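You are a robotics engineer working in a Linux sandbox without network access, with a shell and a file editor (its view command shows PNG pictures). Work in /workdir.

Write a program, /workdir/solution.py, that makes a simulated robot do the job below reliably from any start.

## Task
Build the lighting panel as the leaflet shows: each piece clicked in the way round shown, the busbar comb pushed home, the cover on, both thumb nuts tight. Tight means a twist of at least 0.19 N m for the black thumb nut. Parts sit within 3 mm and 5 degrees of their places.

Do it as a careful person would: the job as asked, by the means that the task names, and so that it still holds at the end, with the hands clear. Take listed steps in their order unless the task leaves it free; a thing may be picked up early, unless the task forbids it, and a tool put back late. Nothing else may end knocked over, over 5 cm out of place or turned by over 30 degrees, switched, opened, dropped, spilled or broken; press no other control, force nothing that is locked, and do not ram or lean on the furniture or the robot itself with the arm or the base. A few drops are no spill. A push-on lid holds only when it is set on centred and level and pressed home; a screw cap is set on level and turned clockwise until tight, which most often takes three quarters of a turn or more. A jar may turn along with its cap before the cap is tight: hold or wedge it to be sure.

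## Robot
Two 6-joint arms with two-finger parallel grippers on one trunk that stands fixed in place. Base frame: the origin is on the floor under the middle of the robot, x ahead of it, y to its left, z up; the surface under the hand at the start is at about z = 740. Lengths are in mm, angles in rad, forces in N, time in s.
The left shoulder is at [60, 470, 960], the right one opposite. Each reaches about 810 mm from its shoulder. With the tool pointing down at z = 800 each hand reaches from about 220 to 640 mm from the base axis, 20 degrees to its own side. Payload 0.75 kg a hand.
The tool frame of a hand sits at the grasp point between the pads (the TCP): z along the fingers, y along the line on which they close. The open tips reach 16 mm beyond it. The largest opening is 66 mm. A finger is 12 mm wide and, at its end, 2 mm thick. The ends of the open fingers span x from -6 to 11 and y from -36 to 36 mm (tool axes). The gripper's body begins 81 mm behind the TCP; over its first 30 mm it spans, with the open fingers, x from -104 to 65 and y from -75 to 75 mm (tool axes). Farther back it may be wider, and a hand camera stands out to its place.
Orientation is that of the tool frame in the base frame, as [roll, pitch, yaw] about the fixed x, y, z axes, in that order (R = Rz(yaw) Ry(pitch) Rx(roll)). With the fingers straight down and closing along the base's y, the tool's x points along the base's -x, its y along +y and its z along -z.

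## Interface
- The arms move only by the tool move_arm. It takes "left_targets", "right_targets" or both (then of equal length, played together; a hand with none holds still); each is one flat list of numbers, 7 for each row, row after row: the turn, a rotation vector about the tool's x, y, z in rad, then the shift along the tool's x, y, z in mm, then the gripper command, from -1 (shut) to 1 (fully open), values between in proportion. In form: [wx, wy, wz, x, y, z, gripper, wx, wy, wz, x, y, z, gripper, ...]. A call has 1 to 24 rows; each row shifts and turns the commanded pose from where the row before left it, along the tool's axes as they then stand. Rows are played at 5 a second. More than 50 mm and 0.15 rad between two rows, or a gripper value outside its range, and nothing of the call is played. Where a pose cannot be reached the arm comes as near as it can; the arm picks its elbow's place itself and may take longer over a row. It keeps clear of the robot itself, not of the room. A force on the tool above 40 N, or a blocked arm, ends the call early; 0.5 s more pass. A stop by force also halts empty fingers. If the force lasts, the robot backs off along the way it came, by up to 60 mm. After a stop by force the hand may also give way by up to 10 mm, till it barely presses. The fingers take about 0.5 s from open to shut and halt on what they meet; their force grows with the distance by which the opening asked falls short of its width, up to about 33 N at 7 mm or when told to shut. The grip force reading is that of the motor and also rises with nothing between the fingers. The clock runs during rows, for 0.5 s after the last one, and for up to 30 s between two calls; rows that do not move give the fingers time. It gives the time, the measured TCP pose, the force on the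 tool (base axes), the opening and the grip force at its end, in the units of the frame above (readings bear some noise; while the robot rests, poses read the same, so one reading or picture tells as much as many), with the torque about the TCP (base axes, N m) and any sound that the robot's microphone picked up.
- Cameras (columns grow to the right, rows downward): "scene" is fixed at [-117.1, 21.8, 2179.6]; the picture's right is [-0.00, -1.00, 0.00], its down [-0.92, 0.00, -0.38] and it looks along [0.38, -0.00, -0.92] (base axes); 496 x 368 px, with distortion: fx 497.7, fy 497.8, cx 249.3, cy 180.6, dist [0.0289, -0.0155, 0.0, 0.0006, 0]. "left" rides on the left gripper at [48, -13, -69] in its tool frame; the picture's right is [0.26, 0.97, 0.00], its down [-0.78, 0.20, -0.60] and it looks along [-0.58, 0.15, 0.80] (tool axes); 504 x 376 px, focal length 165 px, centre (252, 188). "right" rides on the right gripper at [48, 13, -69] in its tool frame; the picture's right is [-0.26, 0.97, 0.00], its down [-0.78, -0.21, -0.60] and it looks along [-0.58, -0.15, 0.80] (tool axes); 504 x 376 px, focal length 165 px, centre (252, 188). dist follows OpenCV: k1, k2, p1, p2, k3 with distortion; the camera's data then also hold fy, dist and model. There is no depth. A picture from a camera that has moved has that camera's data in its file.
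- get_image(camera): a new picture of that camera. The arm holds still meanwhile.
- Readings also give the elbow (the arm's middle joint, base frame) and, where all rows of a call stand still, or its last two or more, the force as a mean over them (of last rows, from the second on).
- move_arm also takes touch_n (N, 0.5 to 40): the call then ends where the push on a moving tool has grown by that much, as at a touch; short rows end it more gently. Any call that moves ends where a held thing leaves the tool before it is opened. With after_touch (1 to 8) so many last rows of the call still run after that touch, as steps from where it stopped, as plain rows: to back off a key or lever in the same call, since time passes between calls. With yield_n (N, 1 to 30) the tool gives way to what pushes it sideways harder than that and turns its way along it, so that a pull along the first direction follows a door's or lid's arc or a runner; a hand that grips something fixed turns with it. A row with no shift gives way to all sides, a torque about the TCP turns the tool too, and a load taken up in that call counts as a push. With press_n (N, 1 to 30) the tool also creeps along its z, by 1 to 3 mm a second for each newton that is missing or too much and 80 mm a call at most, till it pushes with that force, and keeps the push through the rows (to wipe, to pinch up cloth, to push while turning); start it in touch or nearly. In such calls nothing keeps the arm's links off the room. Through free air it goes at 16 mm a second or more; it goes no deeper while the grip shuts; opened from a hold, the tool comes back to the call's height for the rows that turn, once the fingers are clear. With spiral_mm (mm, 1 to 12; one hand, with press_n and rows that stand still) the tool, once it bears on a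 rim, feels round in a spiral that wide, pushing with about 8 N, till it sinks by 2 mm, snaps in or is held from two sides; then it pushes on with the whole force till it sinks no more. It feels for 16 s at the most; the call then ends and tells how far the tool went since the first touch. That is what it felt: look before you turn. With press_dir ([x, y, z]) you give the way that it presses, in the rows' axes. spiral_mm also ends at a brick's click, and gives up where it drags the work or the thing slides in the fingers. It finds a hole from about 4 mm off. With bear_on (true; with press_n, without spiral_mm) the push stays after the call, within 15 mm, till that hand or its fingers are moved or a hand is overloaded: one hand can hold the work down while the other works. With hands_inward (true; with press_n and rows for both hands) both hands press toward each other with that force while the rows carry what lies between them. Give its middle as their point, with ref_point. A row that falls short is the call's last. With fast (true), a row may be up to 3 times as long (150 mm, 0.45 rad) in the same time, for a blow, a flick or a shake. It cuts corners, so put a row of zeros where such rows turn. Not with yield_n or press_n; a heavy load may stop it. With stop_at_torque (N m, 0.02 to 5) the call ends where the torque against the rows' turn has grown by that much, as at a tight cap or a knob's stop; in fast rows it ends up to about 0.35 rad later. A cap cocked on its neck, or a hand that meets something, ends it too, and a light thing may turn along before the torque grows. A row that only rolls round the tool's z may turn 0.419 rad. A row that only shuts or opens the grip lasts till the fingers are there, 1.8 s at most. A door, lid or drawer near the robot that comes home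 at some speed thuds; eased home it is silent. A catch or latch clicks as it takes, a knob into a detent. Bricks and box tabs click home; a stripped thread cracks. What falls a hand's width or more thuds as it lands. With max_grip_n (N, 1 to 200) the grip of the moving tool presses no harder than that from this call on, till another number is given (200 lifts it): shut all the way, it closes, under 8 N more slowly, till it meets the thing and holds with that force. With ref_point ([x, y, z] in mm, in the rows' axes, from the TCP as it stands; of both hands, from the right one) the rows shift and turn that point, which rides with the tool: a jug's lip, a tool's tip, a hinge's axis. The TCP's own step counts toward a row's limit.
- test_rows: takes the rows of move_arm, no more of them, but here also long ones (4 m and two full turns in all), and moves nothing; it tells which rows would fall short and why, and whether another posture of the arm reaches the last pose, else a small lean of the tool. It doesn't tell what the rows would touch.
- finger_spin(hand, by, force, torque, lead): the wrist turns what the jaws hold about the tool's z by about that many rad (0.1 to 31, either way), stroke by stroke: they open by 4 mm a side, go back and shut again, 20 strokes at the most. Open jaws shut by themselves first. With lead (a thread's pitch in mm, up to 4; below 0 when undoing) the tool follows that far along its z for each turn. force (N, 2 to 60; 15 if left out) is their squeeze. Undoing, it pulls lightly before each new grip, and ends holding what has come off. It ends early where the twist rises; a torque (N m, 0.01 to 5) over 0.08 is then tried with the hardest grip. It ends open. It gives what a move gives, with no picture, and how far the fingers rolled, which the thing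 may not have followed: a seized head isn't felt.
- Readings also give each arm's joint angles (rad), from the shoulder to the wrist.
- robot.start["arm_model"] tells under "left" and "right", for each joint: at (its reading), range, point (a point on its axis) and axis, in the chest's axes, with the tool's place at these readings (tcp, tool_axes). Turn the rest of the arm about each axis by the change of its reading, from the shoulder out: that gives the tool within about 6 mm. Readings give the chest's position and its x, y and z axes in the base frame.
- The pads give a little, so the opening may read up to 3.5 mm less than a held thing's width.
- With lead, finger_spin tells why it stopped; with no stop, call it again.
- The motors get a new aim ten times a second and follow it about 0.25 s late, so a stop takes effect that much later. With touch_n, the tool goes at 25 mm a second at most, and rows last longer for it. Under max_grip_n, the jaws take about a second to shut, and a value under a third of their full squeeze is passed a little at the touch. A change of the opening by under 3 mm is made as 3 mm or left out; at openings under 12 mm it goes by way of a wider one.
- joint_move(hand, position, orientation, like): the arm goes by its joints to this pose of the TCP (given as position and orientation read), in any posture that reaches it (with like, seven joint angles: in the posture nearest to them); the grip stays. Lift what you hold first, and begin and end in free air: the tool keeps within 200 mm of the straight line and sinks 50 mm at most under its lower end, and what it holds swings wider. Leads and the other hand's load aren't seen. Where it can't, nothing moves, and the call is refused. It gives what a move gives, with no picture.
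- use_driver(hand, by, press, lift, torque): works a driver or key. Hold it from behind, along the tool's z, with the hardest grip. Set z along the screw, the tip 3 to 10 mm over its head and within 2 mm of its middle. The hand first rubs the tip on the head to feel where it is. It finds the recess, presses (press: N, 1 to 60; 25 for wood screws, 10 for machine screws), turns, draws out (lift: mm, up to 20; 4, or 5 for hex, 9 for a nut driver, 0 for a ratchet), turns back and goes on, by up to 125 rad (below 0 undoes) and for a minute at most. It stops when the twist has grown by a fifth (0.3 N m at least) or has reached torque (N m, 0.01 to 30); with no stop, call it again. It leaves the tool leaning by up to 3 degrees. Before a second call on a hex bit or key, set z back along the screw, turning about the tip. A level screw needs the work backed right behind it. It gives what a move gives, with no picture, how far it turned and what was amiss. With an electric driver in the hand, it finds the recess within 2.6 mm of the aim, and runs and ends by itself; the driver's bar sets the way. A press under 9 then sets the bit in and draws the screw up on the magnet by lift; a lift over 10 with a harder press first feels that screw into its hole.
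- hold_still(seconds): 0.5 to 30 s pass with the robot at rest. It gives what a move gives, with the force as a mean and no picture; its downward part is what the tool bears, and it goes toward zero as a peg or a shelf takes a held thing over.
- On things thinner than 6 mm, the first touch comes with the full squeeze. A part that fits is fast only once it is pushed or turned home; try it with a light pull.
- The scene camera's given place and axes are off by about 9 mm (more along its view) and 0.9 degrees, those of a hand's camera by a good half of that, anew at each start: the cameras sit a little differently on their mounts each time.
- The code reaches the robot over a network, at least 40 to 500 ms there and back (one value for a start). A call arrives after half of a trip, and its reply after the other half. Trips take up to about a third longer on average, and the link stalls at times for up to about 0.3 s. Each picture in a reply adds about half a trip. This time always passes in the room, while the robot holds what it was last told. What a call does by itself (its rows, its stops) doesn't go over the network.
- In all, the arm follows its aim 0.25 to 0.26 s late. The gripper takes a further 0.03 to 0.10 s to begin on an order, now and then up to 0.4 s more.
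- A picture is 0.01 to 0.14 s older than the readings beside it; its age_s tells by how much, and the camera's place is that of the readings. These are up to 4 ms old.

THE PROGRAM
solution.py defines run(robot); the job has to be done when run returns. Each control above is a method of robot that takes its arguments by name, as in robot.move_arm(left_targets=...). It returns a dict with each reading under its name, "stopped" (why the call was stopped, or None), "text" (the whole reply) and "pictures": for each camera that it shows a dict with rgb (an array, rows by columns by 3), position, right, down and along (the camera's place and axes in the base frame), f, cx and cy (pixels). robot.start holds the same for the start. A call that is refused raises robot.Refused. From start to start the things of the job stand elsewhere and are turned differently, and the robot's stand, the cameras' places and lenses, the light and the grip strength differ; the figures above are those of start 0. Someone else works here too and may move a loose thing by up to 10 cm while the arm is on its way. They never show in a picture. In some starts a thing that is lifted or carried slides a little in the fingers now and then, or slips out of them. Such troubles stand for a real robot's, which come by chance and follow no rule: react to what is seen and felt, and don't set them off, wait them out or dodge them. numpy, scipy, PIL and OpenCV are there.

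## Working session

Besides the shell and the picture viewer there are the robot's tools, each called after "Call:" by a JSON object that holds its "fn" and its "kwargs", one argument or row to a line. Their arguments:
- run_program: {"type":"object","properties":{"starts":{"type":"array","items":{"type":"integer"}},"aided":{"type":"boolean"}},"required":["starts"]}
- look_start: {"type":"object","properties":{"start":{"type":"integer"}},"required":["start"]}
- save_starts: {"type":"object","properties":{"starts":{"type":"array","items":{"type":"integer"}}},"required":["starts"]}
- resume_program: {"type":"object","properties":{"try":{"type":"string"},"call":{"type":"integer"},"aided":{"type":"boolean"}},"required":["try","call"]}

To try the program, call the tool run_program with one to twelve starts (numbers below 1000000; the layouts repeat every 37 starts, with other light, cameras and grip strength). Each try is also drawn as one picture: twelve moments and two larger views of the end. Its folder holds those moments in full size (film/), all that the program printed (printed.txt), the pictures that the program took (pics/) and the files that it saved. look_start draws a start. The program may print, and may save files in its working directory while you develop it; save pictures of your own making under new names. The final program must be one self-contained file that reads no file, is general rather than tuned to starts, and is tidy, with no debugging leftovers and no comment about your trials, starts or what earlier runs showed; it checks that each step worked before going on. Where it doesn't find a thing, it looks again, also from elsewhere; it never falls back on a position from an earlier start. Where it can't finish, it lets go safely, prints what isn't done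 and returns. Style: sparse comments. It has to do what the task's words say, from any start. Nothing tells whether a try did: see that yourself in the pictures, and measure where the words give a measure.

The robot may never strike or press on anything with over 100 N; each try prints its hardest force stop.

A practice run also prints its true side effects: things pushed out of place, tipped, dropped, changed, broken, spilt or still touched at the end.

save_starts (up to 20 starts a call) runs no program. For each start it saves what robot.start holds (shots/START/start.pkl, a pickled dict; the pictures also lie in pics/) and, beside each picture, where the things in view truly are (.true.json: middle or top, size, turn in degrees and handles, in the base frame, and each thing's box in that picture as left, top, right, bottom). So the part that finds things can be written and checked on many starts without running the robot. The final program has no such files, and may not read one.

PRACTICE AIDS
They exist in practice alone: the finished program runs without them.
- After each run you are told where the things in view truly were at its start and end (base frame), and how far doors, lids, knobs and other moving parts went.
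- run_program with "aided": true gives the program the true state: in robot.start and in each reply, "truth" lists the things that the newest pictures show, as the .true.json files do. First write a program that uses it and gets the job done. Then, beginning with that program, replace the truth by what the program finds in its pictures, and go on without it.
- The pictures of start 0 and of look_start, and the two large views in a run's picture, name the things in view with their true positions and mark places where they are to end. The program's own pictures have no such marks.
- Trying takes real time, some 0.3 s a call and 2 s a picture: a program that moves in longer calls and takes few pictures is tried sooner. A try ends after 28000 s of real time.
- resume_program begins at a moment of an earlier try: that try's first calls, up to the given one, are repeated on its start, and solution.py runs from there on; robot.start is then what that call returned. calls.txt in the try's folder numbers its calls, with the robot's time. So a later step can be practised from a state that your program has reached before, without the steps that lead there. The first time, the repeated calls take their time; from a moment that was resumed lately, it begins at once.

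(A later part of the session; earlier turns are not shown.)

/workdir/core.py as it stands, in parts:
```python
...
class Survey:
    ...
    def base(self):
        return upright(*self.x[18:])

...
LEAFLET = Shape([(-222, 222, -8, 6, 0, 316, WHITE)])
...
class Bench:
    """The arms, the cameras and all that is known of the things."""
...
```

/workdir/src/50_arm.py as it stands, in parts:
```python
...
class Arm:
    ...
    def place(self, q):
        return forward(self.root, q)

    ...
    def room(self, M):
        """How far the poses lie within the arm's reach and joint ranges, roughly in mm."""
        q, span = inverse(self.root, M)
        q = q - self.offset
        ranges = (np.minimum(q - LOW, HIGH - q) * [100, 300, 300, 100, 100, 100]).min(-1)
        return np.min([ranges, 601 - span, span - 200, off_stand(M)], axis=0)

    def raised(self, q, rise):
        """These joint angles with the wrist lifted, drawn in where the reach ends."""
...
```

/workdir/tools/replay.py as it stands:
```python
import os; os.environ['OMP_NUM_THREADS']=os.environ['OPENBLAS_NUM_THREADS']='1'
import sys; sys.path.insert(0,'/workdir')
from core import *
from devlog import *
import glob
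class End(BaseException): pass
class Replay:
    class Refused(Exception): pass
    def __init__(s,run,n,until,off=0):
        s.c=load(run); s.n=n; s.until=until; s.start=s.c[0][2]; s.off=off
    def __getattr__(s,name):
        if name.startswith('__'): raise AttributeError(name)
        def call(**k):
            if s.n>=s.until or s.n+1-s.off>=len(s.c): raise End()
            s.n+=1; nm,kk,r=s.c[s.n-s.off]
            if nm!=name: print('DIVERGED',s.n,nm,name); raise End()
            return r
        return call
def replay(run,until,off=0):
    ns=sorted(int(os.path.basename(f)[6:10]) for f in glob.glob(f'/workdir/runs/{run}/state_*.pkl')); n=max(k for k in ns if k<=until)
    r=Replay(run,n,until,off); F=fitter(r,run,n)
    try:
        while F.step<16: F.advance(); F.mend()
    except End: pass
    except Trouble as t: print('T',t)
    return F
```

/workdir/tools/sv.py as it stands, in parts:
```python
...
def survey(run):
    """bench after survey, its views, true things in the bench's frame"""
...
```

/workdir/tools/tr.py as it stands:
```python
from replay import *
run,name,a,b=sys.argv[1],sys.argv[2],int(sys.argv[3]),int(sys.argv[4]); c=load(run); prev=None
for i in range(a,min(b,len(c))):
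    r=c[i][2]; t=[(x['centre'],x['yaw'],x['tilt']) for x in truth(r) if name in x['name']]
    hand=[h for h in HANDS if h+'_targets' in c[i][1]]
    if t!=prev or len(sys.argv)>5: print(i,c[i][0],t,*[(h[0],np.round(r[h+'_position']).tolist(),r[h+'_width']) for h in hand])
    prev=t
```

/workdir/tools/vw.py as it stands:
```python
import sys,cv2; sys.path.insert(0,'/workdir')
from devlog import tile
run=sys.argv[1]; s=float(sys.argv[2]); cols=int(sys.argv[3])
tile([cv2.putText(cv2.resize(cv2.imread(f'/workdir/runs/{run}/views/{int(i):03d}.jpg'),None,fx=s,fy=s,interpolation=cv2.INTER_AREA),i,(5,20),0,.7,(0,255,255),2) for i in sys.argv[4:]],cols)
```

View /workdir/v/a.png

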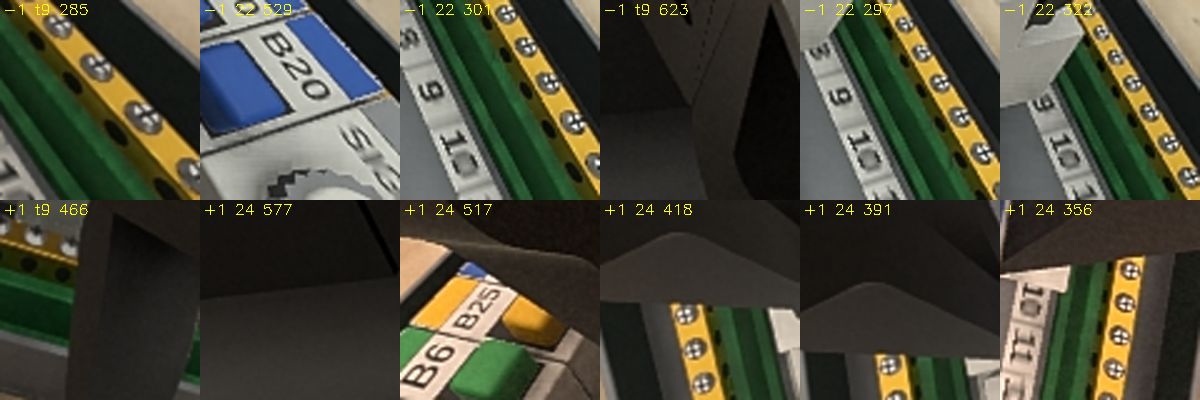

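```bash
cd /workdir && export OMP_NUM_THREADS=1 OPENBLAS_NUM_THREADS=1; cat > tools/w25.py <<'E'
from replay import *
import io,contextlib,core
o=Bench.travel
def travel(s,arm,goal):
    try: o(s,arm,goal)
    except Trouble:
        pickle.dump((arm.hand,goal),open('/tmp/goal.pkl','wb'))
        print('q',arm.q,'goal',goal,file=sys.stderr)
        for rise in (0,80,200):
            way=[arm.q,arm.raised(arm.q,rise),arm.raised(goal,rise),goal]
            path=np.vstack([np.linspace(a,b,8) for a,b in itertools.pairwise(way)]); M=arm.place(path)
            r=s.room(arm,M); print(rise,r.round(),M[r.argmin(),:3,3],file=sys.stderr)
        print((s.survey.base@s.leaflet)[:3,3],LEAFLET.bounds,file=sys.stderr)
        raise End()
Bench.travel=travel
with contextlib.redirect_stdout(io.StringIO()): F=replay('052_start25',139)
E
cd tools; python w25.py; cd ..; sed -n '/== step 10/,$p' runs/052_start35/log.txt | cut -c1-150 | head -120
```

```text
 == step 10 white blanking piece call 451 view 57 cpu 131
  drag inf call 451
   look 0.63 [3532.4    0.8    0.6    1. ] [ 0.4  0.8 -0.3  0.  -0.1 -0.1] inf
   drag True [ 0. 50.  0.] [ 0.5 -0.6  3.8 -0.2  0.1 -0.2] [-5.2  3.9  1.7]
   dragged [ 0.9 53.8  1.9  0.4  0.4  0.3] [ 6.5 -4.6 -2.5]
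  takeL setL takeR fitR 11 cost 8.31 call 463 tilt 0.0 room 10.35
   look 0.68 [4168.2    0.9    0.8    1. ] [ 1.7 -1.   0.2 -0.1 -0.  -0.1] inf
   near 15 [-2.   1.  -4.7  0.3  0.9 -0.2] [0. 0. 0. 0. 0. 0.]
   in width 43.9 45.0
   wide 14.75 18.4
   held 0.38 0.39 0.38 [ 0.1 -0.4 -0.1 -0.4  0.5  0.5] 43.9 inf
  setL takeR fitR 212 cost 7.95 call 472 tilt 0.78 room 12.71
   wide 13.97 18.89
   held 0.34 0.38 0.38 [ 2.2 -0.8 -1.7  5.   7.1 -0.9] 43.9 inf
  trouble at call 474
Setback: the white blanking piece is not held as was thought.
  passR setR takeR fitR 155 cost 9.19 call 474 tilt 49.56 room 58.53
   wide 16.2 20.12
   held 0.39 0.53 0.53 [ 0.6 -1.2 -6.6 10.8  0.2  1. ] 43.9 inf
  trouble at call 478
Setback: the white blanking piece is not held as was thought.
  setL takeR setR takeR fitR 212 cost 10.32 call 478 tilt 19.88 room 18.26
   wide 11.91 11.36
   held 0.42 0.42 0.42 [-0.1  0.1 -0.7  0.1  0.1  0.2] 43.9 inf
   down 1 [-0.3 -1.9  2.6 -0.9 -0.1 -0.2] [-0.7  1.8  5.5]
  takeR setR takeR fitR 25 cost 6.29 call 485 tilt 40.0 room 17.44
   look 0.76 [3865.5    0.9    0.8    1. ] [-3.5 -0.3 -0.7 -0.1  0.  -0.4] inf
   near 15 [-0.1 -0.7  0.   0.1  0.   0.1] [0. 0. 0. 0. 0. 0.]
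   in width 43.9 45.0
   held 0.64 0.64 0.64 [ 0.   0.   0.2 -0.6  0.4 -0. ] 43.9 inf
  fitR 212 cost 1.68 call 498 tilt 49.36 room 53.44
   held 0.68 0.68 0.68 [ 0.2 -0.5  0.   0.6 -0.1  0.1] 43.9 inf
   panel 0.38 [ 0.6  0.7  0.9  0.2 -0.1 -0. ] miss [ 7.2 -0.7 21.2  0.2  0.5  0.5]
   hover [ 2.5  0.  10. ] [ 2.1  0.3 10.1 -0.5 -0.1 -0.2]
   held 0.63 0.61 0.63 [-0.   0.1 -0.  -0.1 -0.   0.1] 43.9 inf
   panel 0.38 [ 0.7  0.4  0.5  0.3 -0.1  0. ] miss [ 1.7  0.2 10.6 -0.4 -0.2 -0.1]
   hover [0.  0.  7.8] [-0.2 -0.2  7.6 -0.6 -0.2 -0.2]
   nudged [-0.3 -0.2  2.7 -0.5 -0.3  0.3]
   bear 1.5 [ 0.   0.  -2.3] [-1.3  0.1  1.3 -0.1  0.5  0.2] [-0.1 -3.3  8.7]
   bear 8 [-1.   0.1  1.3] [-0.8  0.3  1.1 -0.1  0.1 -0.1] [ 1.6 -3.8 10.4]
   bear 15 [-0.8  0.3  1.1] [-0.1  0.1  0.2  0.  -0.1 -0.3] [ 1.4 -3.6 17.1]
 == step 11 black end stop call 513 view 67 cpu 157
  takeR fitR 53 cost 3.89 call 513 tilt 50.0 room 25.92
   look 0.44 [19.3  0.8  0.   0.9] [ 0.2  1.5  0.4 -0.   0.1 -0.3] inf
   near 15 [ 1.3 -0.7  1.   0.2  0.1 -0.1] [0. 0. 0. 0. 0. 0.]
   in width 51.3 51.4
   wide 3.07 3.33
   held 0.23 0.26 0.23 [ 1.9 -0.6 -2.1 -1.7 -8.4  0.3] 51.0 inf
  trouble at call 523
Setback: the black end stop is not held as was thought.
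  fitR 320 cost 1.05 call 523 tilt 31.38 room 58.48
   held 0.43 0.63 0.63 [  0.1 -10.3  -0.7  -2.1  -0.1   0. ] 51.0 inf
  trouble at call 526
Setback: the black end stop is not held as was thought.
  setR takeR fitR 320 cost 5.17 call 526 tilt 33.47 room 99.85
   held 0.36 0.59 0.59 [-3.6  5.9 -0.7 -4.6 -2.1 -0.2] 51.0 inf
   forget black end stop [ 244.7 -174.3  744.8]
   down 5 [ 0.3 -0.1 -3.5  0.  -0.   0.1] [-5.2 -2.3  3. ]
  takeR fitR 71 cost 1.82 call 535 tilt 20.0 room 90.25
   look 0.5 [1278.5    0.7    0.6    1. ] [-0.8 -0.3 -1.8 -0.1 -0.1  1.6] inf
   near 15 [ 0.6 -0.5  0.6  0.2  0.1  0.3] [0. 0. 0. 0. 0. 0.]
   in width 51.3 51.4
   wide 20.79 23.53
   held 0.52 0.54 0.52 [ 0.6 -1.2 -1.8 -1.3 -0.9 -0.7] 51.3 inf
  fitR 320 cost 0.96 call 544 tilt 18.25 room 46.37
   wide 20.2 21.53
   held 0.5 0.52 0.5 [ 0.  -0.2 -0.   0.  -0.  -0. ] 51.3 inf
   panel 0.55 [ 0.8  1.   0.7 -0.1  0.1 -0.1] miss [ 5.1  0.  75.5  0.2  0.   0.3]
   hover [ 2.5  0.  55. ] [ 2.3 -0.  55.6 -0.4 -0.5  0.2]
   wide 17.2 18.48
   held 0.47 0.48 0.47 [ 0.   0.   0.1  0.2  0.1 -0.1] 51.3 inf
   panel 0.55 [ 1.   1.2  0.6 -0.1  0.2 -0.2] miss [ 2.4 -0.2 55.8 -0.5 -0.4  0.2]
   hover [ 1.5  0.  10. ] [ 1.9  0.4  9.4 -0.1 -0.4 -0.2]
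   wide 8.13 8.54
   held 0.42 0.42 0.42 [-0.1 -0.4  0.  -0.4 -0.   0.3] 51.3 inf
   panel 0.51 [ 1.3  1.2  0.4  0.1 -0.2 -0.2] miss [ 2.5 -0.2 10.  -0.5 -1.   0.1]
   hover [0.  0.  7.8] [ 1.4  0.6  8.1 -0.  -0.6  0. ]
   nudged [ 1.3  2.3  3.3  0.5 -0.1 -0.4]
   bear 1.5 [ 0.   0.  -1.7] [ 1.4  1.6  0.9  0.   0.1 -0.4] [-2.9 -7.4  5.6]
   bear 2 [0.  0.5 0.9] [ 1.3  1.4  0.9 -0.2 -0.1 -0.2] [-3.1 -9.5  5.8]
   bear 8 [0.  0.5 0.9] [ 1.4  1.6  0.8 -0.1 -0.1 -0.1] [-0.7 -5.8 10.7]
   bear 15 [0.  0.5 0.8] [ 1.5  1.9  0.5 -0.1 -0.1 -0.1] [-0.8 -6.3 15.9]
   bear 20 [0.  0.5 0.5] [ 1.5  2.   0.5 -0.1 -0.1 -0.2] [ 2.3 -3.1 21.8]
   bear 24 [0.  0.5 0.5] [ 1.5  2.2  0.3  0.  -0.1 -0.1] [ 3.9 -2.5 27.6]
   bear 28 [0.  0.5 0.3] [ 1.6  2.2  0.2  0.  -0.1 -0.1] [ 3.  -1.7 29.1]
   bear 32 [0.  0.5 0.2] [ 1.9  2.2  0.1  0.  -0.2 -0.1] [ 2.5 -2.9 30.3]
   hover [0.  0.  7.8] [ 1.6  1.   8.  -0.3 -1.2 -0.3]
   nudged [ 1.4  3.5  4.5  0.4 -0.7 -0.8]
   bear 1.5 [-0.9 -1.1 -0.5] [ 1.2  2.2  0.   0.2 -0.2 -0.3] [ 0.  -4.   4.9]
   bear 1.5 [-0.9 -1.1 -5. ] [ 1.   2.3 -0.1  0.2 -0.1 -0.2] [ 0.3 -4.1  9.9]
   bear 2 [ 0.   0.5 -0.1] [ 1.   2.2 -0.1  0.1 -0.2 -0. ] [ -5.5 -11.2   5.8]
   bear 8 [ 0.   0.5 -0.1] [ 1.1  2.3 -0.1 -0.  -0.1 -0.1] [ 1.9 -5.3 12.9]
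   bear 15 [ 0.   0.5 -0.1] [ 1.2  2.4 -0.1 -0.  -0.1  0. ] [-0.2 -6.9 17.3]
   bear 20 [ 0.   0.5 -0.1] [ 1.3  2.4 -0.1 -0.  -0.1 -0.1] [ 1.6 -4.4 22. ]
   bear 24 [ 0.   0.5 -0.1] [ 1.4  2.5 -0.2  0.1 -0.1 -0.1] [-1.7 -5.  23.6]
   bear 28 [ 0.   0.5 -0.2] [ 1.4  2.8 -0.4  0.2 -0.  -0.1] [ 6.6  2.  29.7]
   bear 32 [ 0.   0.5 -0.4] [ 1.5  2.9 -0.6  0.2 -0.  -0.2] [ 6.3  1.  31. ]
   hover [0.  0.  8.8] [ 1.3  0.1  8.4 -0.5 -1.2 -0.1]
   wide 7.51 7.55
   held 0.36 0.47 0.47 [-0.2  0.9  7.4 -1.6  0.3 -0.5] 51.3 inf
   panel 0.5 [ 1.1  1.4  0.2  0.1 -0.2 -0.2] miss [ 1.1 -0.  16.  -0.9 -2.8 -0.6]
   hover [0.  0.  7.8] [ 0.4 -0.4  6.8 -0.3 -0.5  0.2]
   nudged [-0.3  0.3  6.8 -0.1  0.1 -0. ]
   bear 1.5 [-1.5 -1.5  1.8] [-0.5  0.5  7.  -0.   0.1 -0.3] [-5.1 -8.9  9.3]
   hover [ 0.  -1.   7.8] [ 0.3 -1.4  7.9 -0.5 -0.2 -0.3]
   nudged [-0.6  0.8  6.8 -0.1  0.5 -0.4]
   bear 1.5 [-1.2 -2.5  1.8] [-0.4  0.9  6.8  0.1  0.4 -0.4] [-1.7 -5.   8.7]
   bear 8 [-0.4  0.5  6.8] [-0.4  0.9  6.7 -0.1  0.2 -0.3] [-1.1 -5.5 10.3]
   bear 15 [-0.4  0.5  6.7] [-0.2  1.   6.7 -0.2  0.1 -0.4] [ 0.  -6.  18.1]
   bear 20 [-0.2  0.5  6.7] [-0.1  1.   6.7 -0.3  0.1 -0.2] [-2.  -5.7 20.2]
   bear 24 [-0.1  0.5  6.7] [ 0.1  1.2  6.6 -0.2 -0.  -0.2] [ 4.2 -0.5 27. ]
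   bear 28 [0.  0.5 6.6] [ 0.2  1.3  6.6 -0.1 -0.  -0.3] [ 3.  -2.4 30.4]
   bear 32 [0.  0.5 6.6] [ 0.3  1.3  6.5 -0.1 -0.1 -0.3] [ 0.6 -2.3 31. ]
   hover [ 0.  -1.   8.8] [-0.1 -1.3  9.  -0.2 -0.6 -0.2]
   wide 5.76 6.2
   held 0.45 0.45 0.45 [-0.  -0.4 -0.1 -1.3 -0.1  0.2] 51.3 inf
   panel 0.48 [ 1.7  1.4  0.3  0.1 -0.3 -0.4] miss [ 0.7 -1.7  8.8 -0.2 -1.9  0.1]
   hover [ 0.  -1.   7.8] [ 0.3 -1.3  8.2 -0.1 -0.2  0.2]
   nudged [ 0.2  1.   6.5  0.5  0.3 -0.2]
   bear 1.5 [-1.4 -2.5  1.5] [ 0.3  1.1  6.5  0.3  0.3 -0.3] [-2.4 -5.6  9.1]q [ 0.11  0.93  1.02 -0.05  0.94  0.2 ] goal [-0.76  0.37  1.62 -0.84  0.73  1.36]
0 [  6.   6.   6.   6.   6.   6.   6.   6.   6. -14.  -6.  20.  20.  20.  20.  20.  20.  20.  20.  20.  20.  20.  20.  20.] [654.44 436.2  809.86]
80 [ 6.  6.  8. 11. 20. 20. 20. 20. 20. -7.  4. 20. 20. 20. 20. 20. 20. 20. 20. 20. 20. 20. 20. 20.] [655.1  437.7  890.17]
200 [ 6.  6. 20. 20. 20. 20. 20. 20. 20.  5. 20. 20. 20. 20. 20. 20. 20. 20. 20. 20. 20. 20. 20. 20.] [ 656.59  439.17 1010.38]
[657.59 209.11 740.  ] [[-222.   -8.    0.]
 [ 222.    6.  316.]]
```

```bash
cd /workdir/tools && export OMP_NUM_THREADS=1 OPENBLAS_NUM_THREADS=1; python tr.py 052_start35 "end stop" 505 640 | cut -c1-120; python vw.py 052_start35 0.42 3 67 68 69 70 71 72 73 74 75
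```

```text
505 get_image [([245.0, -175.0, 745.0], 166.0, 90)]
521 move_arm [([244.0, -178.0, 745.0], -100.0, 90)] ('r', [261.0, -184.0, 762.0], 51.3)
522 move_arm [([244.0, -177.0, 771.0], -54.0, 90)] ('r', [261.0, -183.0, 787.0], 51.0)
523 get_image [([244.0, -177.0, 771.0], -53.0, 90)]
524 move_arm [([361.0, -71.0, 824.0], -6.0, 148)] ('r', [369.0, -82.0, 842.0], 51.0)
525 move_arm [([425.0, 4.0, 843.0], -90.0, 172)] ('r', [428.0, -11.0, 858.0], 51.0)
527 move_arm [([456.0, -214.0, 786.0], -61.0, 174)] ('r', [463.0, -225.0, 805.0], 51.0)
529 move_arm [([459.0, -221.0, 766.0], -60.0, 179)] ('r', [467.0, -233.0, 784.0], 51.0)
530 move_arm [([459.0, -221.0, 761.0], -60.0, 179)] ('r', [468.0, -233.0, 780.0], 51.0)
531 move_arm [([459.0, -221.0, 759.0], -60.0, 179)] ('r', [468.0, -233.0, 777.0], 51.0)
532 move_arm [([460.0, -221.0, 758.0], -60.0, 179)] ('r', [469.0, -233.0, 777.0], 51.0)
534 move_arm [([460.0, -221.0, 758.0], -60.0, 180)] ('r', [469.0, -233.0, 777.0], 64.9)
543 move_arm [([460.0, -221.0, 785.0], -60.0, 180)] ('r', [458.0, -224.0, 810.0], 51.3)
545 move_arm [([424.0, 6.0, 875.0], 89.0, 178)] ('r', [427.0, -3.0, 899.0], 51.3)
546 move_arm [([425.0, 7.0, 844.0], 89.0, 178)] ('r', [427.0, -2.0, 868.0], 51.3)
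548 move_arm [([425.0, 9.0, 822.0], 89.0, 178)] ('r', [428.0, -0.0, 846.0], 51.3)
549 move_arm [([425.0, 10.0, 824.0], 89.0, 178)] ('r', [428.0, 1.0, 848.0], 51.3)
551 move_arm [([425.0, 11.0, 778.0], 89.0, 178)] ('r', [428.0, 2.0, 802.0], 51.3)
553 move_arm [([426.0, 12.0, 775.0], 89.0, 178)] ('r', [428.0, 2.0, 798.0], 51.3)
554 move_arm [([425.0, 12.0, 775.0], 89.0, 178)] ('r', [428.0, 2.0, 798.0], 51.3)
556 move_arm [([426.0, 12.0, 776.0], 89.0, 178)] ('r', [428.0, 3.0, 800.0], 51.3)
558 move_arm [([427.0, 12.0, 771.0], 88.0, 178)] ('r', [430.0, 2.0, 795.0], 51.3)
559 move_arm [([426.0, 12.0, 769.0], 88.0, 179)] ('r', [429.0, 2.0, 793.0], 51.3)
560 move_arm [([426.0, 12.0, 769.0], 89.0, 179)] ('r', [429.0, 2.0, 793.0], 51.3)
565 move_arm [([426.0, 12.0, 768.0], 89.0, 180)] ('r', [430.0, 2.0, 792.0], 51.3)
567 move_arm [([426.0, 11.0, 769.0], 89.0, 180)] ('r', [429.0, 2.0, 792.0], 51.3)
568 move_arm [([425.0, 12.0, 774.0], 89.0, 179)] ('r', [428.0, 2.0, 797.0], 51.3)
569 move_arm [([426.0, 12.0, 776.0], 89.0, 179)] ('r', [429.0, 3.0, 799.0], 51.3)
572 move_arm [([428.0, 12.0, 773.0], 89.0, 179)] ('r', [431.0, 3.0, 796.0], 51.3)
573 move_arm [([427.0, 12.0, 769.0], 89.0, 180)] ('r', [430.0, 2.0, 792.0], 51.3)
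576 move_arm [([427.0, 12.0, 768.0], 89.0, 180)] ('r', [430.0, 2.0, 792.0], 51.3)
582 move_arm [([427.0, 11.0, 769.0], 90.0, 179)] ('r', [429.0, 2.0, 791.0], 51.3)
583 move_arm [([425.0, 12.0, 775.0], 89.0, 179)] ('r', [428.0, 3.0, 798.0], 51.3)
584 move_arm [([425.0, 12.0, 777.0], 89.0, 179)] ('r', [428.0, 3.0, 799.0], 51.3)
586 move_arm [([425.0, 12.0, 778.0], 89.0, 179)] ('r', [428.0, 3.0, 800.0], 51.3)
588 move_arm [([425.0, 12.0, 769.0], 90.0, 179)] ('r', [428.0, 2.0, 791.0], 51.3)
590 move_arm [([425.0, 12.0, 769.0], 90.0, 180)] ('r', [428.0, 3.0, 791.0], 51.3)
592 move_arm [([424.0, 11.0, 769.0], 90.0, 180)] ('r', [427.0, 2.0, 791.0], 51.3)
593 move_arm [([424.0, 12.0, 770.0], 90.0, 180)] ('r', [427.0, 2.0, 792.0], 51.3)
594 move_arm [([426.0, 12.0, 769.0], 90.0, 180)] ('r', [429.0, 2.0, 791.0], 51.3)
597 move_arm [([426.0, 12.0, 768.0], 90.0, 180)] ('r', [429.0, 2.0, 791.0], 51.3)
602 move_arm [([426.0, 12.0, 769.0], 90.0, 180)] ('r', [429.0, 3.0, 790.0], 51.3)
603 move_arm [([425.0, 11.0, 769.0], 90.0, 180)] ('r', [428.0, 2.0, 791.0], 51.3)
604 move_arm [([423.0, 12.0, 771.0], 90.0, 179)] ('r', [426.0, 3.0, 793.0], 51.3)
605 move_arm [([424.0, 12.0, 771.0], 90.0, 179)] ('r', [427.0, 3.0, 793.0], 51.3)
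607 move_arm [([424.0, 12.0, 769.0], 90.0, 179)] ('r', [426.0, 2.0, 791.0], 51.3)
608 move_arm [([424.0, 12.0, 770.0], 90.0, 179)] ('r', [427.0, 2.0, 792.0], 51.3)
609 move_arm [([426.0, 12.0, 769.0], 90.0, 179)] ('r', [429.0, 2.0, 790.0], 51.3)
612 move_arm [([426.0, 12.0, 769.0], 90.0, 180)] ('r', [429.0, 2.0, 790.0], 51.3)
613 move_arm [([426.0, 12.0, 768.0], 90.0, 180)] ('r', [429.0, 2.0, 790.0], 51.3)
617 move_arm [([426.0, 11.0, 770.0], 90.0, 179)] ('r', [429.0, 2.0, 792.0], 51.3)
618 move_arm [([426.0, 12.0, 770.0], 89.0, 180)] ('r', [429.0, 3.0, 791.0], 51.3)
619 move_arm [([424.0, 12.0, 770.0], 89.0, 180)] ('r', [427.0, 2.0, 791.0], 51.3)
620 move_arm [([424.0, 12.0, 769.0], 89.0, 180)] ('r', [427.0, 2.0, 790.0], 51.3)
621 move_arm [([424.0, 12.0, 769.0], 90.0, 180)] ('r', [427.0, 2.0, 790.0], 51.3)
623 move_arm [([424.0, 12.0, 768.0], 90.0, 180)] ('r', [427.0, 2.0, 790.0], 51.3)
628 move_arm [([424.0, 12.0, 769.0], 90.0, 180)] ('r', [427.0, 3.0, 790.0], 51.3)
629 move_arm [([424.0, 12.0, 772.0], 90.0, 179)] ('r', [427.0, 3.0, 793.0], 51.3)
631 move_arm [([424.0, 12.0, 769.0], 90.0, 179)] ('r', [427.0, 2.0, 790.0], 51.3)
634 move_arm [([424.0, 12.0, 769.0], 90.0, 180)] ('r', [427.0, 2.0, 790.0], 51.3)
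636 move_arm [([424.0, 12.0, 768.0], 90.0, 180)] ('r', [428.0, 2.0, 790.0], 51.3)
```

View /workdir/v/a.png

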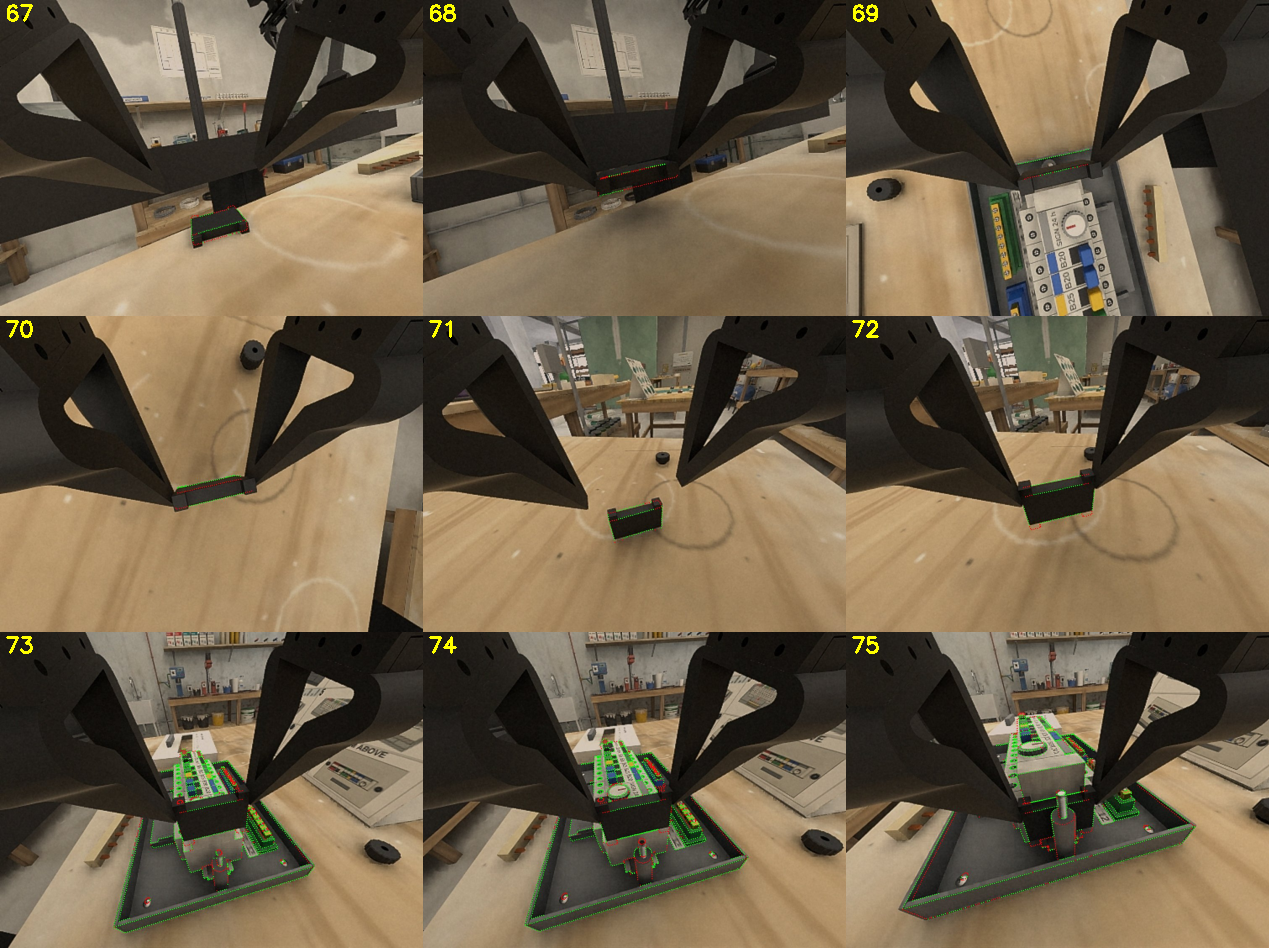

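```bash
cd /workdir && cat src/65_find.py
```

```text
# ---------------------------------------------------------------- finding things

COARSE = 2.6
ON_BENCH = spread((4, 4, 1.2), (0.4, 0.4, 3))
LEAFLET = Shape([(-222, 222, -8, 6, 0, 316, WHITE)])
FAMILY = {kind: (kind,) for kind, _ in STEPS} | {
    kind: family for family in ((MAIN, TRIP, TIMER), (GREEN_BREAKER, YELLOW_BREAKER, BLUE_BREAKER)) for kind in family}
CLUES = [(WHITE, 45, 0.3, [COVER]), (WHITE, 9, 0.3, [TIMER, YELLOW_BREAKER, BLANK]), (BLUE, 6, 0.15, [NEUTRAL, BLUE_BREAKER]),
         (GREEN, 6, 0.15, [EARTH, GREEN_BREAKER]), (YELLOW, 6, 0.15, [YELLOW_BREAKER]), (BLACK, 7, 0.3, [STOP, NUT]),
         (COPPER, 9, 0.02, [COMB])]


class Thing:
    """A loose part; votes hold the evidence for each of its variants, grain that of its best picture."""

    def __init__(self, kind, pose):
        self.kind, self.pose = kind, pose
        self.votes, self.grain, self.looks = np.zeros(len(variants(kind, pose))).reshape(len(FAMILY[kind]), -1), np.inf, 0

    @property
    def shape(self):
        return self.kind.shape

    @property
    def middle(self):
        return apply(self.pose, self.shape.centre)

    @property
    def margin(self):
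        return np.inf if self.votes.size < 2 else np.diff(np.sort(self.votes.ravel()))[-1]

    @property
    def doubt(self):
        lies_flat = norm(self.pose - settled(self.kind, self.pose)) < 1e-3 and apply(self.pose, self.shape.corners)[:, 2].min() < TABLE + 1
        return ON_BENCH if lies_flat else spread(3, 3)

    def vote(self, view, others, close=False):
        """Adds the evidence of a view's colours, and of its edges if it is a close one."""
        if self.margin < (np.inf if close else 1500):
            votes = [weigh([view], kind.shape, pose, others, 5000).gain
                     + (25 * Fit(view, kind.shape, pose, spread(0.5, 0.5), others).support if close else 0)
                     for kind, pose in variants(self.kind, self.pose)]
            self.votes += np.reshape(votes, self.votes.shape)

    def become(self, kind):
        """Takes a kind of its family, the way round that has the most votes."""
        self.kind, votes = kind, self.votes[FAMILY[kind].index(kind)]
        if votes[-1] > votes[0] + 25:
            self.pose, self.votes = self.pose @ HALF_TURN, self.votes[:, ::-1].copy()


def likeness(seen, colour):
    """How well hues agree with colours, from 0 to 1."""
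    want = hues(np.asarray(colour, np.float32))
    vivid = np.maximum(np.hypot(want[..., 1] - 0.15, 2 * want[..., 2]) - 0.25, 0)
    bright, warm, green = np.moveaxis(seen - want, -1, 0)
    warm = warm / (np.where(warm < 0, 0.11, 0.065) + 0.3 * vivid + 0.18 * np.clip(4.8 - want[..., 0], 0, 1))
    return np.exp(-0.5 * ((bright / np.where(bright < 0, 0.5, 0.35)) ** 2 + warm ** 2 + (green / (0.04 + 0.15 * vivid)) ** 2))


def explained(seen, colour, owner):
    """How well hues agree with what the rays meet; the bench has planks of several shades."""
    bright, warm, green = np.moveaxis(seen, -1, 0)
    warm = warm - np.clip(warm, 0.28 + 0.3 * np.clip(5.05 - bright, 0, 0.3), 0.55)
    bench = np.exp(-0.5 * ((np.minimum(bright - 4.9, 0) / 0.45) ** 2 + (np.maximum(bright - 5.3, 0) / 0.12) ** 2
                           + (warm / 0.05) ** 2 + ((green - 0.02) / 0.04) ** 2))
    return np.where(owner < 0, 0.85 * bench, likeness(seen, colour))


def patch(view, shape, pose, count):
    """Points over what a view shows of a shape: pixels, depths, colours and the area that each stands for."""
    box, depth = view.project(apply(pose, shape.corners))
    lo, hi = np.clip([box.min(0), box.max(0)], -150, view.size + 149)
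    pitch = max(1.0, np.sqrt(np.prod(hi - lo) / count))
    px = np.mgrid[lo[0] + pitch / 2:hi[0]:pitch, lo[1] + pitch / 2:hi[1]:pitch].reshape(2, -1).T
    depth, colour, owner = cast([(shape, pose)], view.pose[:3, 3], view.rays(px[:len(px) * (depth.max() > 0)]))
    k = np.flatnonzero(owner == 0)
    return px[k], depth[k], colour[k], pitch * pitch


Weight = collections.namedtuple('Weight', 'gain agreement lead shown')


def weigh(views, shape, pose, others, count=800):
    """The pixels that a shape explains better than the other things do. Per pixel in view, how well and how much better
    it explains them. The share of it that is in view."""
    own = rival = seen = whole = 1e-6
    for view in views:
        px, depth, colour, area = patch(view, shape, pose, count)
        behind, *backdrop = cast(others, view.pose[:3, 3], view.rays(px))
        hue, shown = view.sample(px, view.hue), area * (view.free(px, 0) & (behind > depth - 3))
        own, rival = own + likeness(hue, colour) @ shown, rival + explained(hue, *backdrop) @ shown
        seen, whole = seen + shown.sum(), whole + area * len(px) + 1
    return Weight(own - rival, own / seen, (own - rival) / seen, seen / whole)


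class Backdrop:
    """The depth of the known things in a view, and how well they and the bare bench explain each pixel."""

    def __init__(self, view, things):
        grid = np.moveaxis(np.mgrid[0.5:view.size[1]:2, 0.5:view.size[0]:2][::-1], 0, -1)
        depth, colour, owner = (cv2.resize(np.float32(v).reshape(*grid.shape[:2], -1), view.hidden.shape[::-1], interpolation=0)
                                for v in cast(things, view.pose[:3, 3], view.rays(grid.reshape(-1, 2))))
        self.view, self.depth = view, depth
        self.like = np.float32(explained(view.hue, colour, owner))
        self.covered = cv2.dilate(np.uint8(owner >= 0), np.ones((5, 5), np.uint8)) > 0

    def gains(self, px, depth, colour):
        """How much better these colours explain the pixels."""
        seen = self.view.free(px, 0) & (self.view.sample(px, self.depth) > depth - 8)
        return (likeness(self.view.sample(px, self.view.hue), colour) - self.view.sample(px, self.like)) * seen

    def slide(self, shape, pose, shifts):
        """The gains of a shape at a pose after each of these shifts."""
        view = self.view
        px, depth, colour, area = patch(view, shape, pose, 220)
        pts = view.pose[:3, 3] + view.rays(px) * depth[:, None]
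        return self.gains(*view.project(pts + shifts[:, None]), colour).sum(1) * area


def find_leaflet(sightings):
    """The leaflet's pose in the base's frame, by its print; sightings are (view, the base's pose in it)."""
    x, z = np.mgrid[-204:205:12, 8:301:12].reshape(2, -1)
    ink = 0.35 * (np.abs((x + 70) % 134 - 67) < 46) * (np.abs((z - 8) % 88 - 44) < 27) * (z < 270)
    ink = ink * np.where((x < -70) & (z > 180), 3, 1) + 0.45 * (x < 24) * (z > 280)
    pts, best = np.c_[x, 0 * x, z], np.array([0.0, 250, 0])
    for reach, step in (((144, 80, 12), (16, 16, 4)), ((18, 24, 4), (6, 6, 2))):
        tries = best + np.array(list(itertools.product(*[range(-r, r + 1, s) for r, s in zip(reach, step)])))
        poses = np.array([frame(rot(Z * a * DEG) @ rot(X * -0.5), (x, y, 0)) for x, y, a in tries])
        score = 0
        for view, base in sightings:
            px, depth = view.project(spanned(base @ poses, pts))
            seen = view.free(px) & (depth > 0)
            count = seen.sum(1) + 1e-6
            a, b = (seen * (v - (seen * v).sum(1)[:, None] / count[:, None]) for v in (-view.sample(px, view.hue[..., 0]), ink))
            score = score + np.sqrt(count) * (a * b).sum(1) / np.sqrt((a * a).sum(1) * (b * b).sum(1) + 1)
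        best = tries[score.argmax()]
    return poses[score.argmax()]


def colour_cast(views, base):
    """Gains that would give the base its known colours."""
    misses = []
    for view in views:
        px, _, colour, _ = patch(view, BASE, base, 3000)
        misses.append((hues(colour) - view.sample(px, view.hue))[view.free(px) & (colour[:, 0] > 100)])
    return np.exp(1.12 * np.linalg.solve(HUE, np.median(np.vstack([np.zeros(3), *misses]), axis=0)))


def settled(kind, pose):
    """The nearest pose in which a part lies flat on the bench, unless it leans or lies on something else."""
    k, middle = np.abs(pose[2, :3]).argmax(), apply(pose, kind.shape.centre)
    up = pose[:3, k] * np.sign(pose[2, k])
    flat = kind.resting(rot(np.cross(up, Z) * np.arccos(min(up[2], 1)) / max(norm(up[:2]), 1e-9)) @ pose[:3, :3], middle)
    return flat if middle[2] - apply(flat, kind.shape.centre)[2] < 5 and up[2] > np.cos(5 * DEG) else pose


def variants(kind, pose):
    """The parts that share a body with this one, each both ways round."""
    return [(other, pose @ turn) for other in FAMILY[kind] for turn in (np.eye(4), HALF_TURN)[:1 + (len(kind.turns) == 1)]]


def plausible(kind, share, weight, slack=1.0):
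    lead = weight.lead + max(share - kind.clarity, 0) * (slack < 0.7)
    return share > kind.clarity * slack and weight.agreement > 0.4 * slack and lead > 0.2 * (slack - 0.9)


def disc(radius, steps=7):
    grid = np.mgrid[-steps:steps + 1, -steps:steps + 1, 0:1].reshape(3, -1).T * radius / steps
    return grid[np.linalg.norm(grid, axis=1) < 1.05 * radius]


def guesses(backdrop, px, kinds):
    """Kinds and rough poses on the bench that may explain a pixel and what lies round it."""
    found = []
    for kind in kinds:
        shifts = disc(0.7 * kind.shape.radius + 5)
        for R in kind.rests[:2]:
            middle = backdrop.view.on_plane(px, apply(kind.resting(R, X), kind.shape.centre)[2])[0]
            turns = (0,) if kind is NUT else range(0, 180 if R is FLAT[0] and len(kind.turns) > 1 else 360, 15)
            poses = [kind.resting(rot(Z * a * DEG) @ R, middle) for a in turns]
            gains = np.array([backdrop.slide(kind.shape, pose, shifts) for pose in poses])
            best = gains.max(1)
            peaks = np.flatnonzero((best >= np.roll(best, 1)) & (best >= np.roll(best, -1)))
            found += [(best[k], kind, shifted(poses[k], shifts[gains[k].argmax()])) for k in peaks[np.argsort(-best[peaks])[:2]]]
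    most = max(gain for gain, _, _ in found)
    return [(kind, pose) for gain, kind, pose in found if gain > 0.5 * most or kind is COMB]


def tumbles(kind):
    """Orientations all round, with those on a face among them."""
    if kind is NUT:
        ups = [(np.sin(a), 0, np.cos(a)) for a in np.arange(0, 181, 15) * DEG]
    else:
        ups = [(np.sin(a) * np.cos(b), np.sin(a) * np.sin(b), np.cos(a)) for a in np.arange(0, 41 if kind is COVER else 181, 18) * DEG
               for b in np.linspace(0, 2 * np.pi, max(1, 4 * round(5 * np.sin(a))), False) if b < 6.28 / len(kind.turns)]
    tilts = [Rotation.align_vectors([Z], [up])[0].as_matrix() for up in ups]
    return [rot(Z * a * DEG) @ R for R in tilts for a in range(0, 360, 18)]


class Relief:
    """The heights of the things round a place."""

    def __init__(self, things, middle, radius):
        self.corner, steps = middle[:2] - radius, np.arange(0, 2 * radius, 2.0)
        self.places = np.dstack([*np.meshgrid(steps + self.corner[0], steps + self.corner[1], indexing='ij'), np.zeros((len(steps),) * 2)])
        eye = np.r_[middle[:2], 2e4]
        depth = cast(things, eye, (self.places.reshape(-1, 3) - eye) / 2e4)[0]
        self.places[..., 2] = cv2.dilate(2e4 - depth.reshape(len(steps), -1), np.ones((2, 2)))

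    def drop(self, pts, shifts):
        """Sets the heights of level shifts so that the points come to lie on the things."""
        i, j = (np.clip((pts[:, k] + shifts[:, k, None] - self.corner[k]) / 2, 0, len(self.places) - 1).astype(int) for k in (0, 1))
        return np.c_[shifts[:, :2], (self.places[i, j, 2] - pts[:, 2]).max(1)]


def fallen_guesses(kind, backdrops, relief, middle):
    """Rough poses, any way up, in which a part would lie near a place and explain the views."""
    pts, shifts, found = skin(kind.shape, max(5, kind.shape.radius / 15)), disc(0.5 * kind.shape.radius + 8, 5), []
    for R in tumbles(kind):
        pose = frame(R, middle - R @ kind.shape.centre)
        lower = apply(pose, pts)
        moves = relief.drop(lower[lower[:, 2] < middle[2] + 3], shifts)
        found.append((backdrops[0].slide(kind.shape, pose, moves), pose, moves))
    found = sorted(found, key=lambda f: -f[0].max())[:max(100, len(found) // 5)]
    found = [(gains + sum(b.slide(kind.shape, pose, moves) for b in backdrops[1:]), pose, moves) for gains, pose, moves in found]
    poses = [shifted(pose, moves[gains.argmax()]) for gains, pose, moves in sorted(found, key=lambda f: -f[0].max())]
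    flat = [pose for pose in poses if np.abs(pose[2, :3]).max() > 0.999]
    return poses[:14] + flat[:8]


def fit_all(views, shape, pose, cov, others):
    """The pose that suits several views, and the mean share of its edges that they show."""
    for _ in range(2):
        fits = []
        for view in views:
            fits.append(Fit(view, shape, pose, cov, others))
            if fits[-1].share > 0.25:
                pose, cov = fits[-1].pose, np.linalg.inv(np.linalg.inv(cov) + fits[-1].info / 4) + spread(1.0, 0.7)
    return pose, np.average([fit.share for fit in fits], weights=[fit.edges.weight.sum() + 1e-6 for fit in fits])


def lookalikes(thing, view):
    """Other kinds and poses that would show much the same outline."""
    kind, pose = thing.kind, thing.pose
    if thing.doubt is not ON_BENCH or kind in (NUT, COVER):
        return []
    if len(FAMILY[kind]) == 1:
        turned = twisted(pose, np.r_[0, 0, 0, Z * np.pi], apply(pose, (kind.shape.lo[0] + kind.shape.hi[0]) / 2))
        return [(kind, turned)] * int(kind is COMB or pose[2, 2] < 0.9) + [(kind, pose @ frame(p=X * x)) for x in (-36, -18, 18, 36) if kind is COMB]
    if abs(pose[2, 1]) > 0.1:
        return []
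    other = YELLOW_BREAKER if kind in FAMILY[TIMER] else TIMER
    if abs(pose[2, 0]) < 0.9:
        return [(other, pose @ frame(p=X * x)) for x in (-9, 9)]
    top = view.project(thing.middle + Z * kind.shape.bounds[1, 0])[0]
    return [(other, other.resting(pose[:3, :3], view.on_plane(top, TABLE + 2 * other.shape.bounds[1, 0])[0]))]


def clash(kind, pose, things):
    """Whether a part would lie within other things; the leaflet's place is known only roughly."""
    things = [(shape, at @ frame(p=Y * 25 * (shape is LEAFLET))) for shape, at in things]
    return clearance(apply(pose, kind.flesh)[None], 0.0, things, 0)[0] < -3
```

```bash
cd /workdir && sed -n '/^class Edges/,$p' src/40_view.py
```

```text
class Edges:
    """Points along the edges that one thing should show in a view, with the step in colour across each."""

    def __init__(self, view, shape, pose, others=(), step=2.5):
        eye, R = view.pose[:3, 3], view.pose[:3, :3]
        lines = apply(pose, shape.segments(apply(inv(pose), eye)))
        a, b = (lines[:, 0] - eye) @ R, (lines[:, 1] - eye) @ R
        lo, hi = np.zeros(len(a)), np.ones(len(a))
        w, h = view.size / 2 / view.f + 0.02
        for plane in ([1, 0, w], [-1, 0, w], [0, 1, h], [0, -1, h]):
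            da, db = a @ plane, b @ plane
            cut = da / np.where(da == db, 1e-9, da - db)
            lo = np.where(da < 0, np.where(db < 0, 2, np.maximum(lo, cut)), lo)
            hi = np.where(db < 0, np.minimum(hi, cut), hi)
        k = np.flatnonzero(hi > lo)
        za, zb = (np.maximum(a[k, 2] + s[k] * (b - a)[k, 2], 1) for s in (lo, hi))
        pa, pb = ((a[k] + s[k, None] * (b - a)[k])[:, :2] / z[:, None] * view.f for s, z in ((lo, za), (hi, zb)))
        length = np.linalg.norm(pb - pa, axis=1)
        count = np.where(length > 0.5, np.maximum(np.rint(length / step), 1), 0).astype(int)
        j = np.repeat(np.arange(len(k)), count)
        s = (np.arange(len(j)) - np.repeat(np.cumsum(count) - count, count) + 0.5) / count[j]
        px = pa[j] + s[:, None] * (pb - pa)[j] + view.centre
        keep = view.free(px)
        j, s, px = j[keep], s[keep], px[keep]
        line = k[j]
        along = lo[line] + (hi - lo)[line] * s * za[j] / (s * za[j] + (1 - s) * zb[j])
        pts = lines[line, 0] + along[:, None] * (lines[line, 1] - lines[line, 0])
        normal = (pb - pa)[j] @ [[0, 1], [-1, 0]] / length[j, None]
        z = (pts - eye) @ R[:, 2]
        things = [(shape, pose), *others]
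        seen = np.flatnonzero(cast(things, eye, view.rays(px))[0] > z - 0.4)
        sides = cast(things, eye, view.rays(np.r_[px[seen] + 1.1 * normal[seen], px[seen] - 1.1 * normal[seen]]))
        plus, minus = sides[1].reshape(2, -1, 3)
        jump = (plus - minus) @ TINT.T
        strong = np.linalg.norm(jump, axis=1) > 14
        i = seen[strong]
        self.view, self.pts, self.px, self.normal = view, pts[i], px[i], normal[i]
        self.even = 1 / np.sqrt(1 + np.bincount(line[i], minlength=1)[line[i]] / 8)
        self.contrast = np.linalg.norm(jump[strong], axis=1)
        self.jump = jump[strong] / self.contrast[:, None]
        self.weight = np.minimum(length[j] / count[j] / 2.5, step / 2.5)[i] * np.minimum(self.contrast / 45, 1)
        self.weight *= np.where(self.pts[:, 2] < TABLE + 1.0, 0.5, 1)
        self.centre = apply(pose, shape.centre)
        m = np.c_[self.normal * view.f, -((self.px - view.centre) * self.normal).sum(1)] / z[i, None] @ R.T
        self.J = np.c_[m, np.cross(self.pts - self.centre, m)]

    def rate(self, d):
        """From slopes of the tint across the edges: their size the expected way, and their likeness (0 to 1)."""
        g = np.einsum('n...c,nc->n...', d, self.jump)
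        side = np.sqrt(np.maximum((d * d).sum(-1) - g * g, 0))
        s = np.maximum(g - 0.5 * side - 1.5, 0)
        return g, s / (s + (3 + 0.1 * self.contrast).reshape(-1, *[1] * (g.ndim - 1)))

    def scan(self, reach):
        """Finds the likely edges within reach (pixels) of each point."""
        offsets = np.arange(-reach - 2, reach + 3.0)
        px = self.px[:, None] + offsets[:, None] * self.normal[:, None]
        t = self.view.sample(px, self.view.tint)
        g, like = self.rate(t[:, 2:] - t[:, :-2])
        mid = g[:, 1:-1]
        peak = (mid >= g[:, :-2]) & (mid > g[:, 2:]) & self.view.free(px[:, 2:-2], 1)
        self.like = like[:, 1:-1] * peak
        best = np.argsort(-self.like, axis=1)[:, :4]
        sub = 0.5 * (g[:, :-2] - g[:, 2:]) / np.minimum(g[:, :-2] - 2 * mid + g[:, 2:], -1e-6)
        self.found = np.take_along_axis(offsets[2:-2] + np.clip(sub, -0.5, 0.5), best, 1)
        self.sure = np.take_along_axis(self.like, best, 1)

    def match(self, twist, scale):
        """Residual and weight of the best candidate of each point after this twist."""
        r = self.found - (self.J @ twist)[:, None]
        w = self.sure * np.exp(-0.5 * (r / scale) ** 2)
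        i, k = np.arange(len(r)), w.argmax(1)
        return r[i, k], w[i, k] * self.weight

    def settle(self, twist, prior, bias, scales):
        """Robust least squares from a first twist; prior is an information matrix about -bias."""
        for scale in scales:
            r, w = self.match(twist, scale)
            w = w * self.even
            H = self.J.T @ (self.J * (w / (2 * scale * scale))[:, None])
            twist = twist + np.linalg.solve(H + prior, self.J.T @ (w * r) / (2 * scale * scale) - prior @ (twist + bias))
        return twist, H


class Fit:
    """The pose that best lays a shape's edges on a picture, from a guess with covariance cov about its centre."""

    def __init__(self, view, shape, pose, cov, others=()):
        cov = cov + spread(0.02, 0.02)
        prior, root = np.linalg.inv(cov), np.linalg.cholesky(cov)
        self.pose, self.twist, self.info, self.share, self.support = pose, np.zeros(6), np.zeros((6, 6)), 0.0, 0.0
        rng = np.random.default_rng(0)
        for stage in range(4):
            e = self.edges = Edges(view, shape, self.pose, others)
            if e.weight.sum() < 3:
                self.share = self.support = 0.0
                return
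            sigma = float(np.percentile(np.linalg.norm(e.J @ root, axis=1), 80)) * (1, 0.35, 0, 0)[stage]
            reach = int(np.clip(3 * sigma + 2, 3, 30))
            e.scan(reach)
            starts = [np.zeros(6)]
            if sigma > 1:
                tries = rng.normal(size=(3000, 6)) @ root.T * (1.15, 0.4)[stage]
                blur = cv2.GaussianBlur(e.like.astype(np.float32), (2 * reach + 1, 1), max(0.8, sigma / 4), borderType=0)
                i = np.arange(0, len(e.J), 1 + len(e.J) // 400)
                at = np.clip(np.rint(e.J[i] @ tries.T).astype(int) + reach, 0, 2 * reach)
                starts += list(tries[np.argsort(-((e.weight * e.even)[i] @ blur[i[:, None], at]))[:12]])
            scales = np.r_[np.geomspace(max(1.2, sigma / 3), 0.8, 5), 0.7, 0.7]
            results = []
            for t in starts:
                t, H = e.settle(t, prior, self.twist, scales)
                results.append((e.match(t, 0.9)[1] @ e.even - 0.2 * (t + self.twist) @ prior @ (t + self.twist), t, H))
            _, t, self.info = max(results, key=lambda r: r[0])
            self.pose = twisted(self.pose, t, e.centre)
            self.twist = gap(pose, self.pose, shape.centre)
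            matched = e.match(t, 0.9)[1]
            cells = np.unique(np.rint(e.px / 2.5) @ [1, 1000], return_inverse=True)[1]
            self.share, self.support = matched.sum() / e.weight.sum(), (matched / np.bincount(cells)[cells]).sum()
            if sigma <= 1 and np.abs(e.J @ t).max() < 0.8 or self.share < 0.1:
                break


def sweep(view, shape, poses, radius, others=(), keep=3):
    """Slides each pose over the bench within radius; gives the best (score, pose) pairs."""
    results = []
    slopes = None
    for pose in poses:
        e = Edges(view, shape, pose, others, step=3.0)
        if e.weight.sum() < 3:
            continue
        i = np.arange(0, len(e.px), 1 + len(e.px) // 120)
        move = [view.project(e.pts[i] + d)[0] - e.px[i] for d in (X, Y)]
        scale = float(np.sqrt(np.median((move[0] ** 2 + move[1] ** 2).sum(1)) / 2))
        if slopes is None:
            blur = float(np.clip(0.035 * shape.radius * scale, 0.6, 2.5))
            smooth = cv2.GaussianBlur(view.tint, (0, 0), blur)
            slopes = [cv2.Sobel(smooth, -1, a, 1 - a, ksize=1) * (0.6 + 0.5 * blur) * (view.hidden == 0)[..., None] for a in (1, 0)]
        pitch = max(1.4 * blur / scale, radius / 12)
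        grid = np.mgrid[-radius:radius + 1e-6:pitch, -radius:radius + 1e-6:pitch].reshape(2, -1).T
        grid = grid[np.linalg.norm(grid, axis=1) <= radius * 1.1]
        px = e.px[i, None] + move[0][:, None] * grid[:, :1] + move[1][:, None] * grid[:, 1:]
        d = sum(view.sample(px, slopes[a]) * e.normal[i, a, None, None] for a in (0, 1))
        e.jump, e.contrast = e.jump[i], e.contrast[i]
        score = e.weight[i] @ (e.rate(d)[1] * view.free(px)) / (e.weight[i].sum() + 2)
        results.append((float(score.max()), shifted(pose, np.r_[grid[score.argmax()], 0])))
    return sorted(results, key=lambda r: -r[0])[:keep]
```

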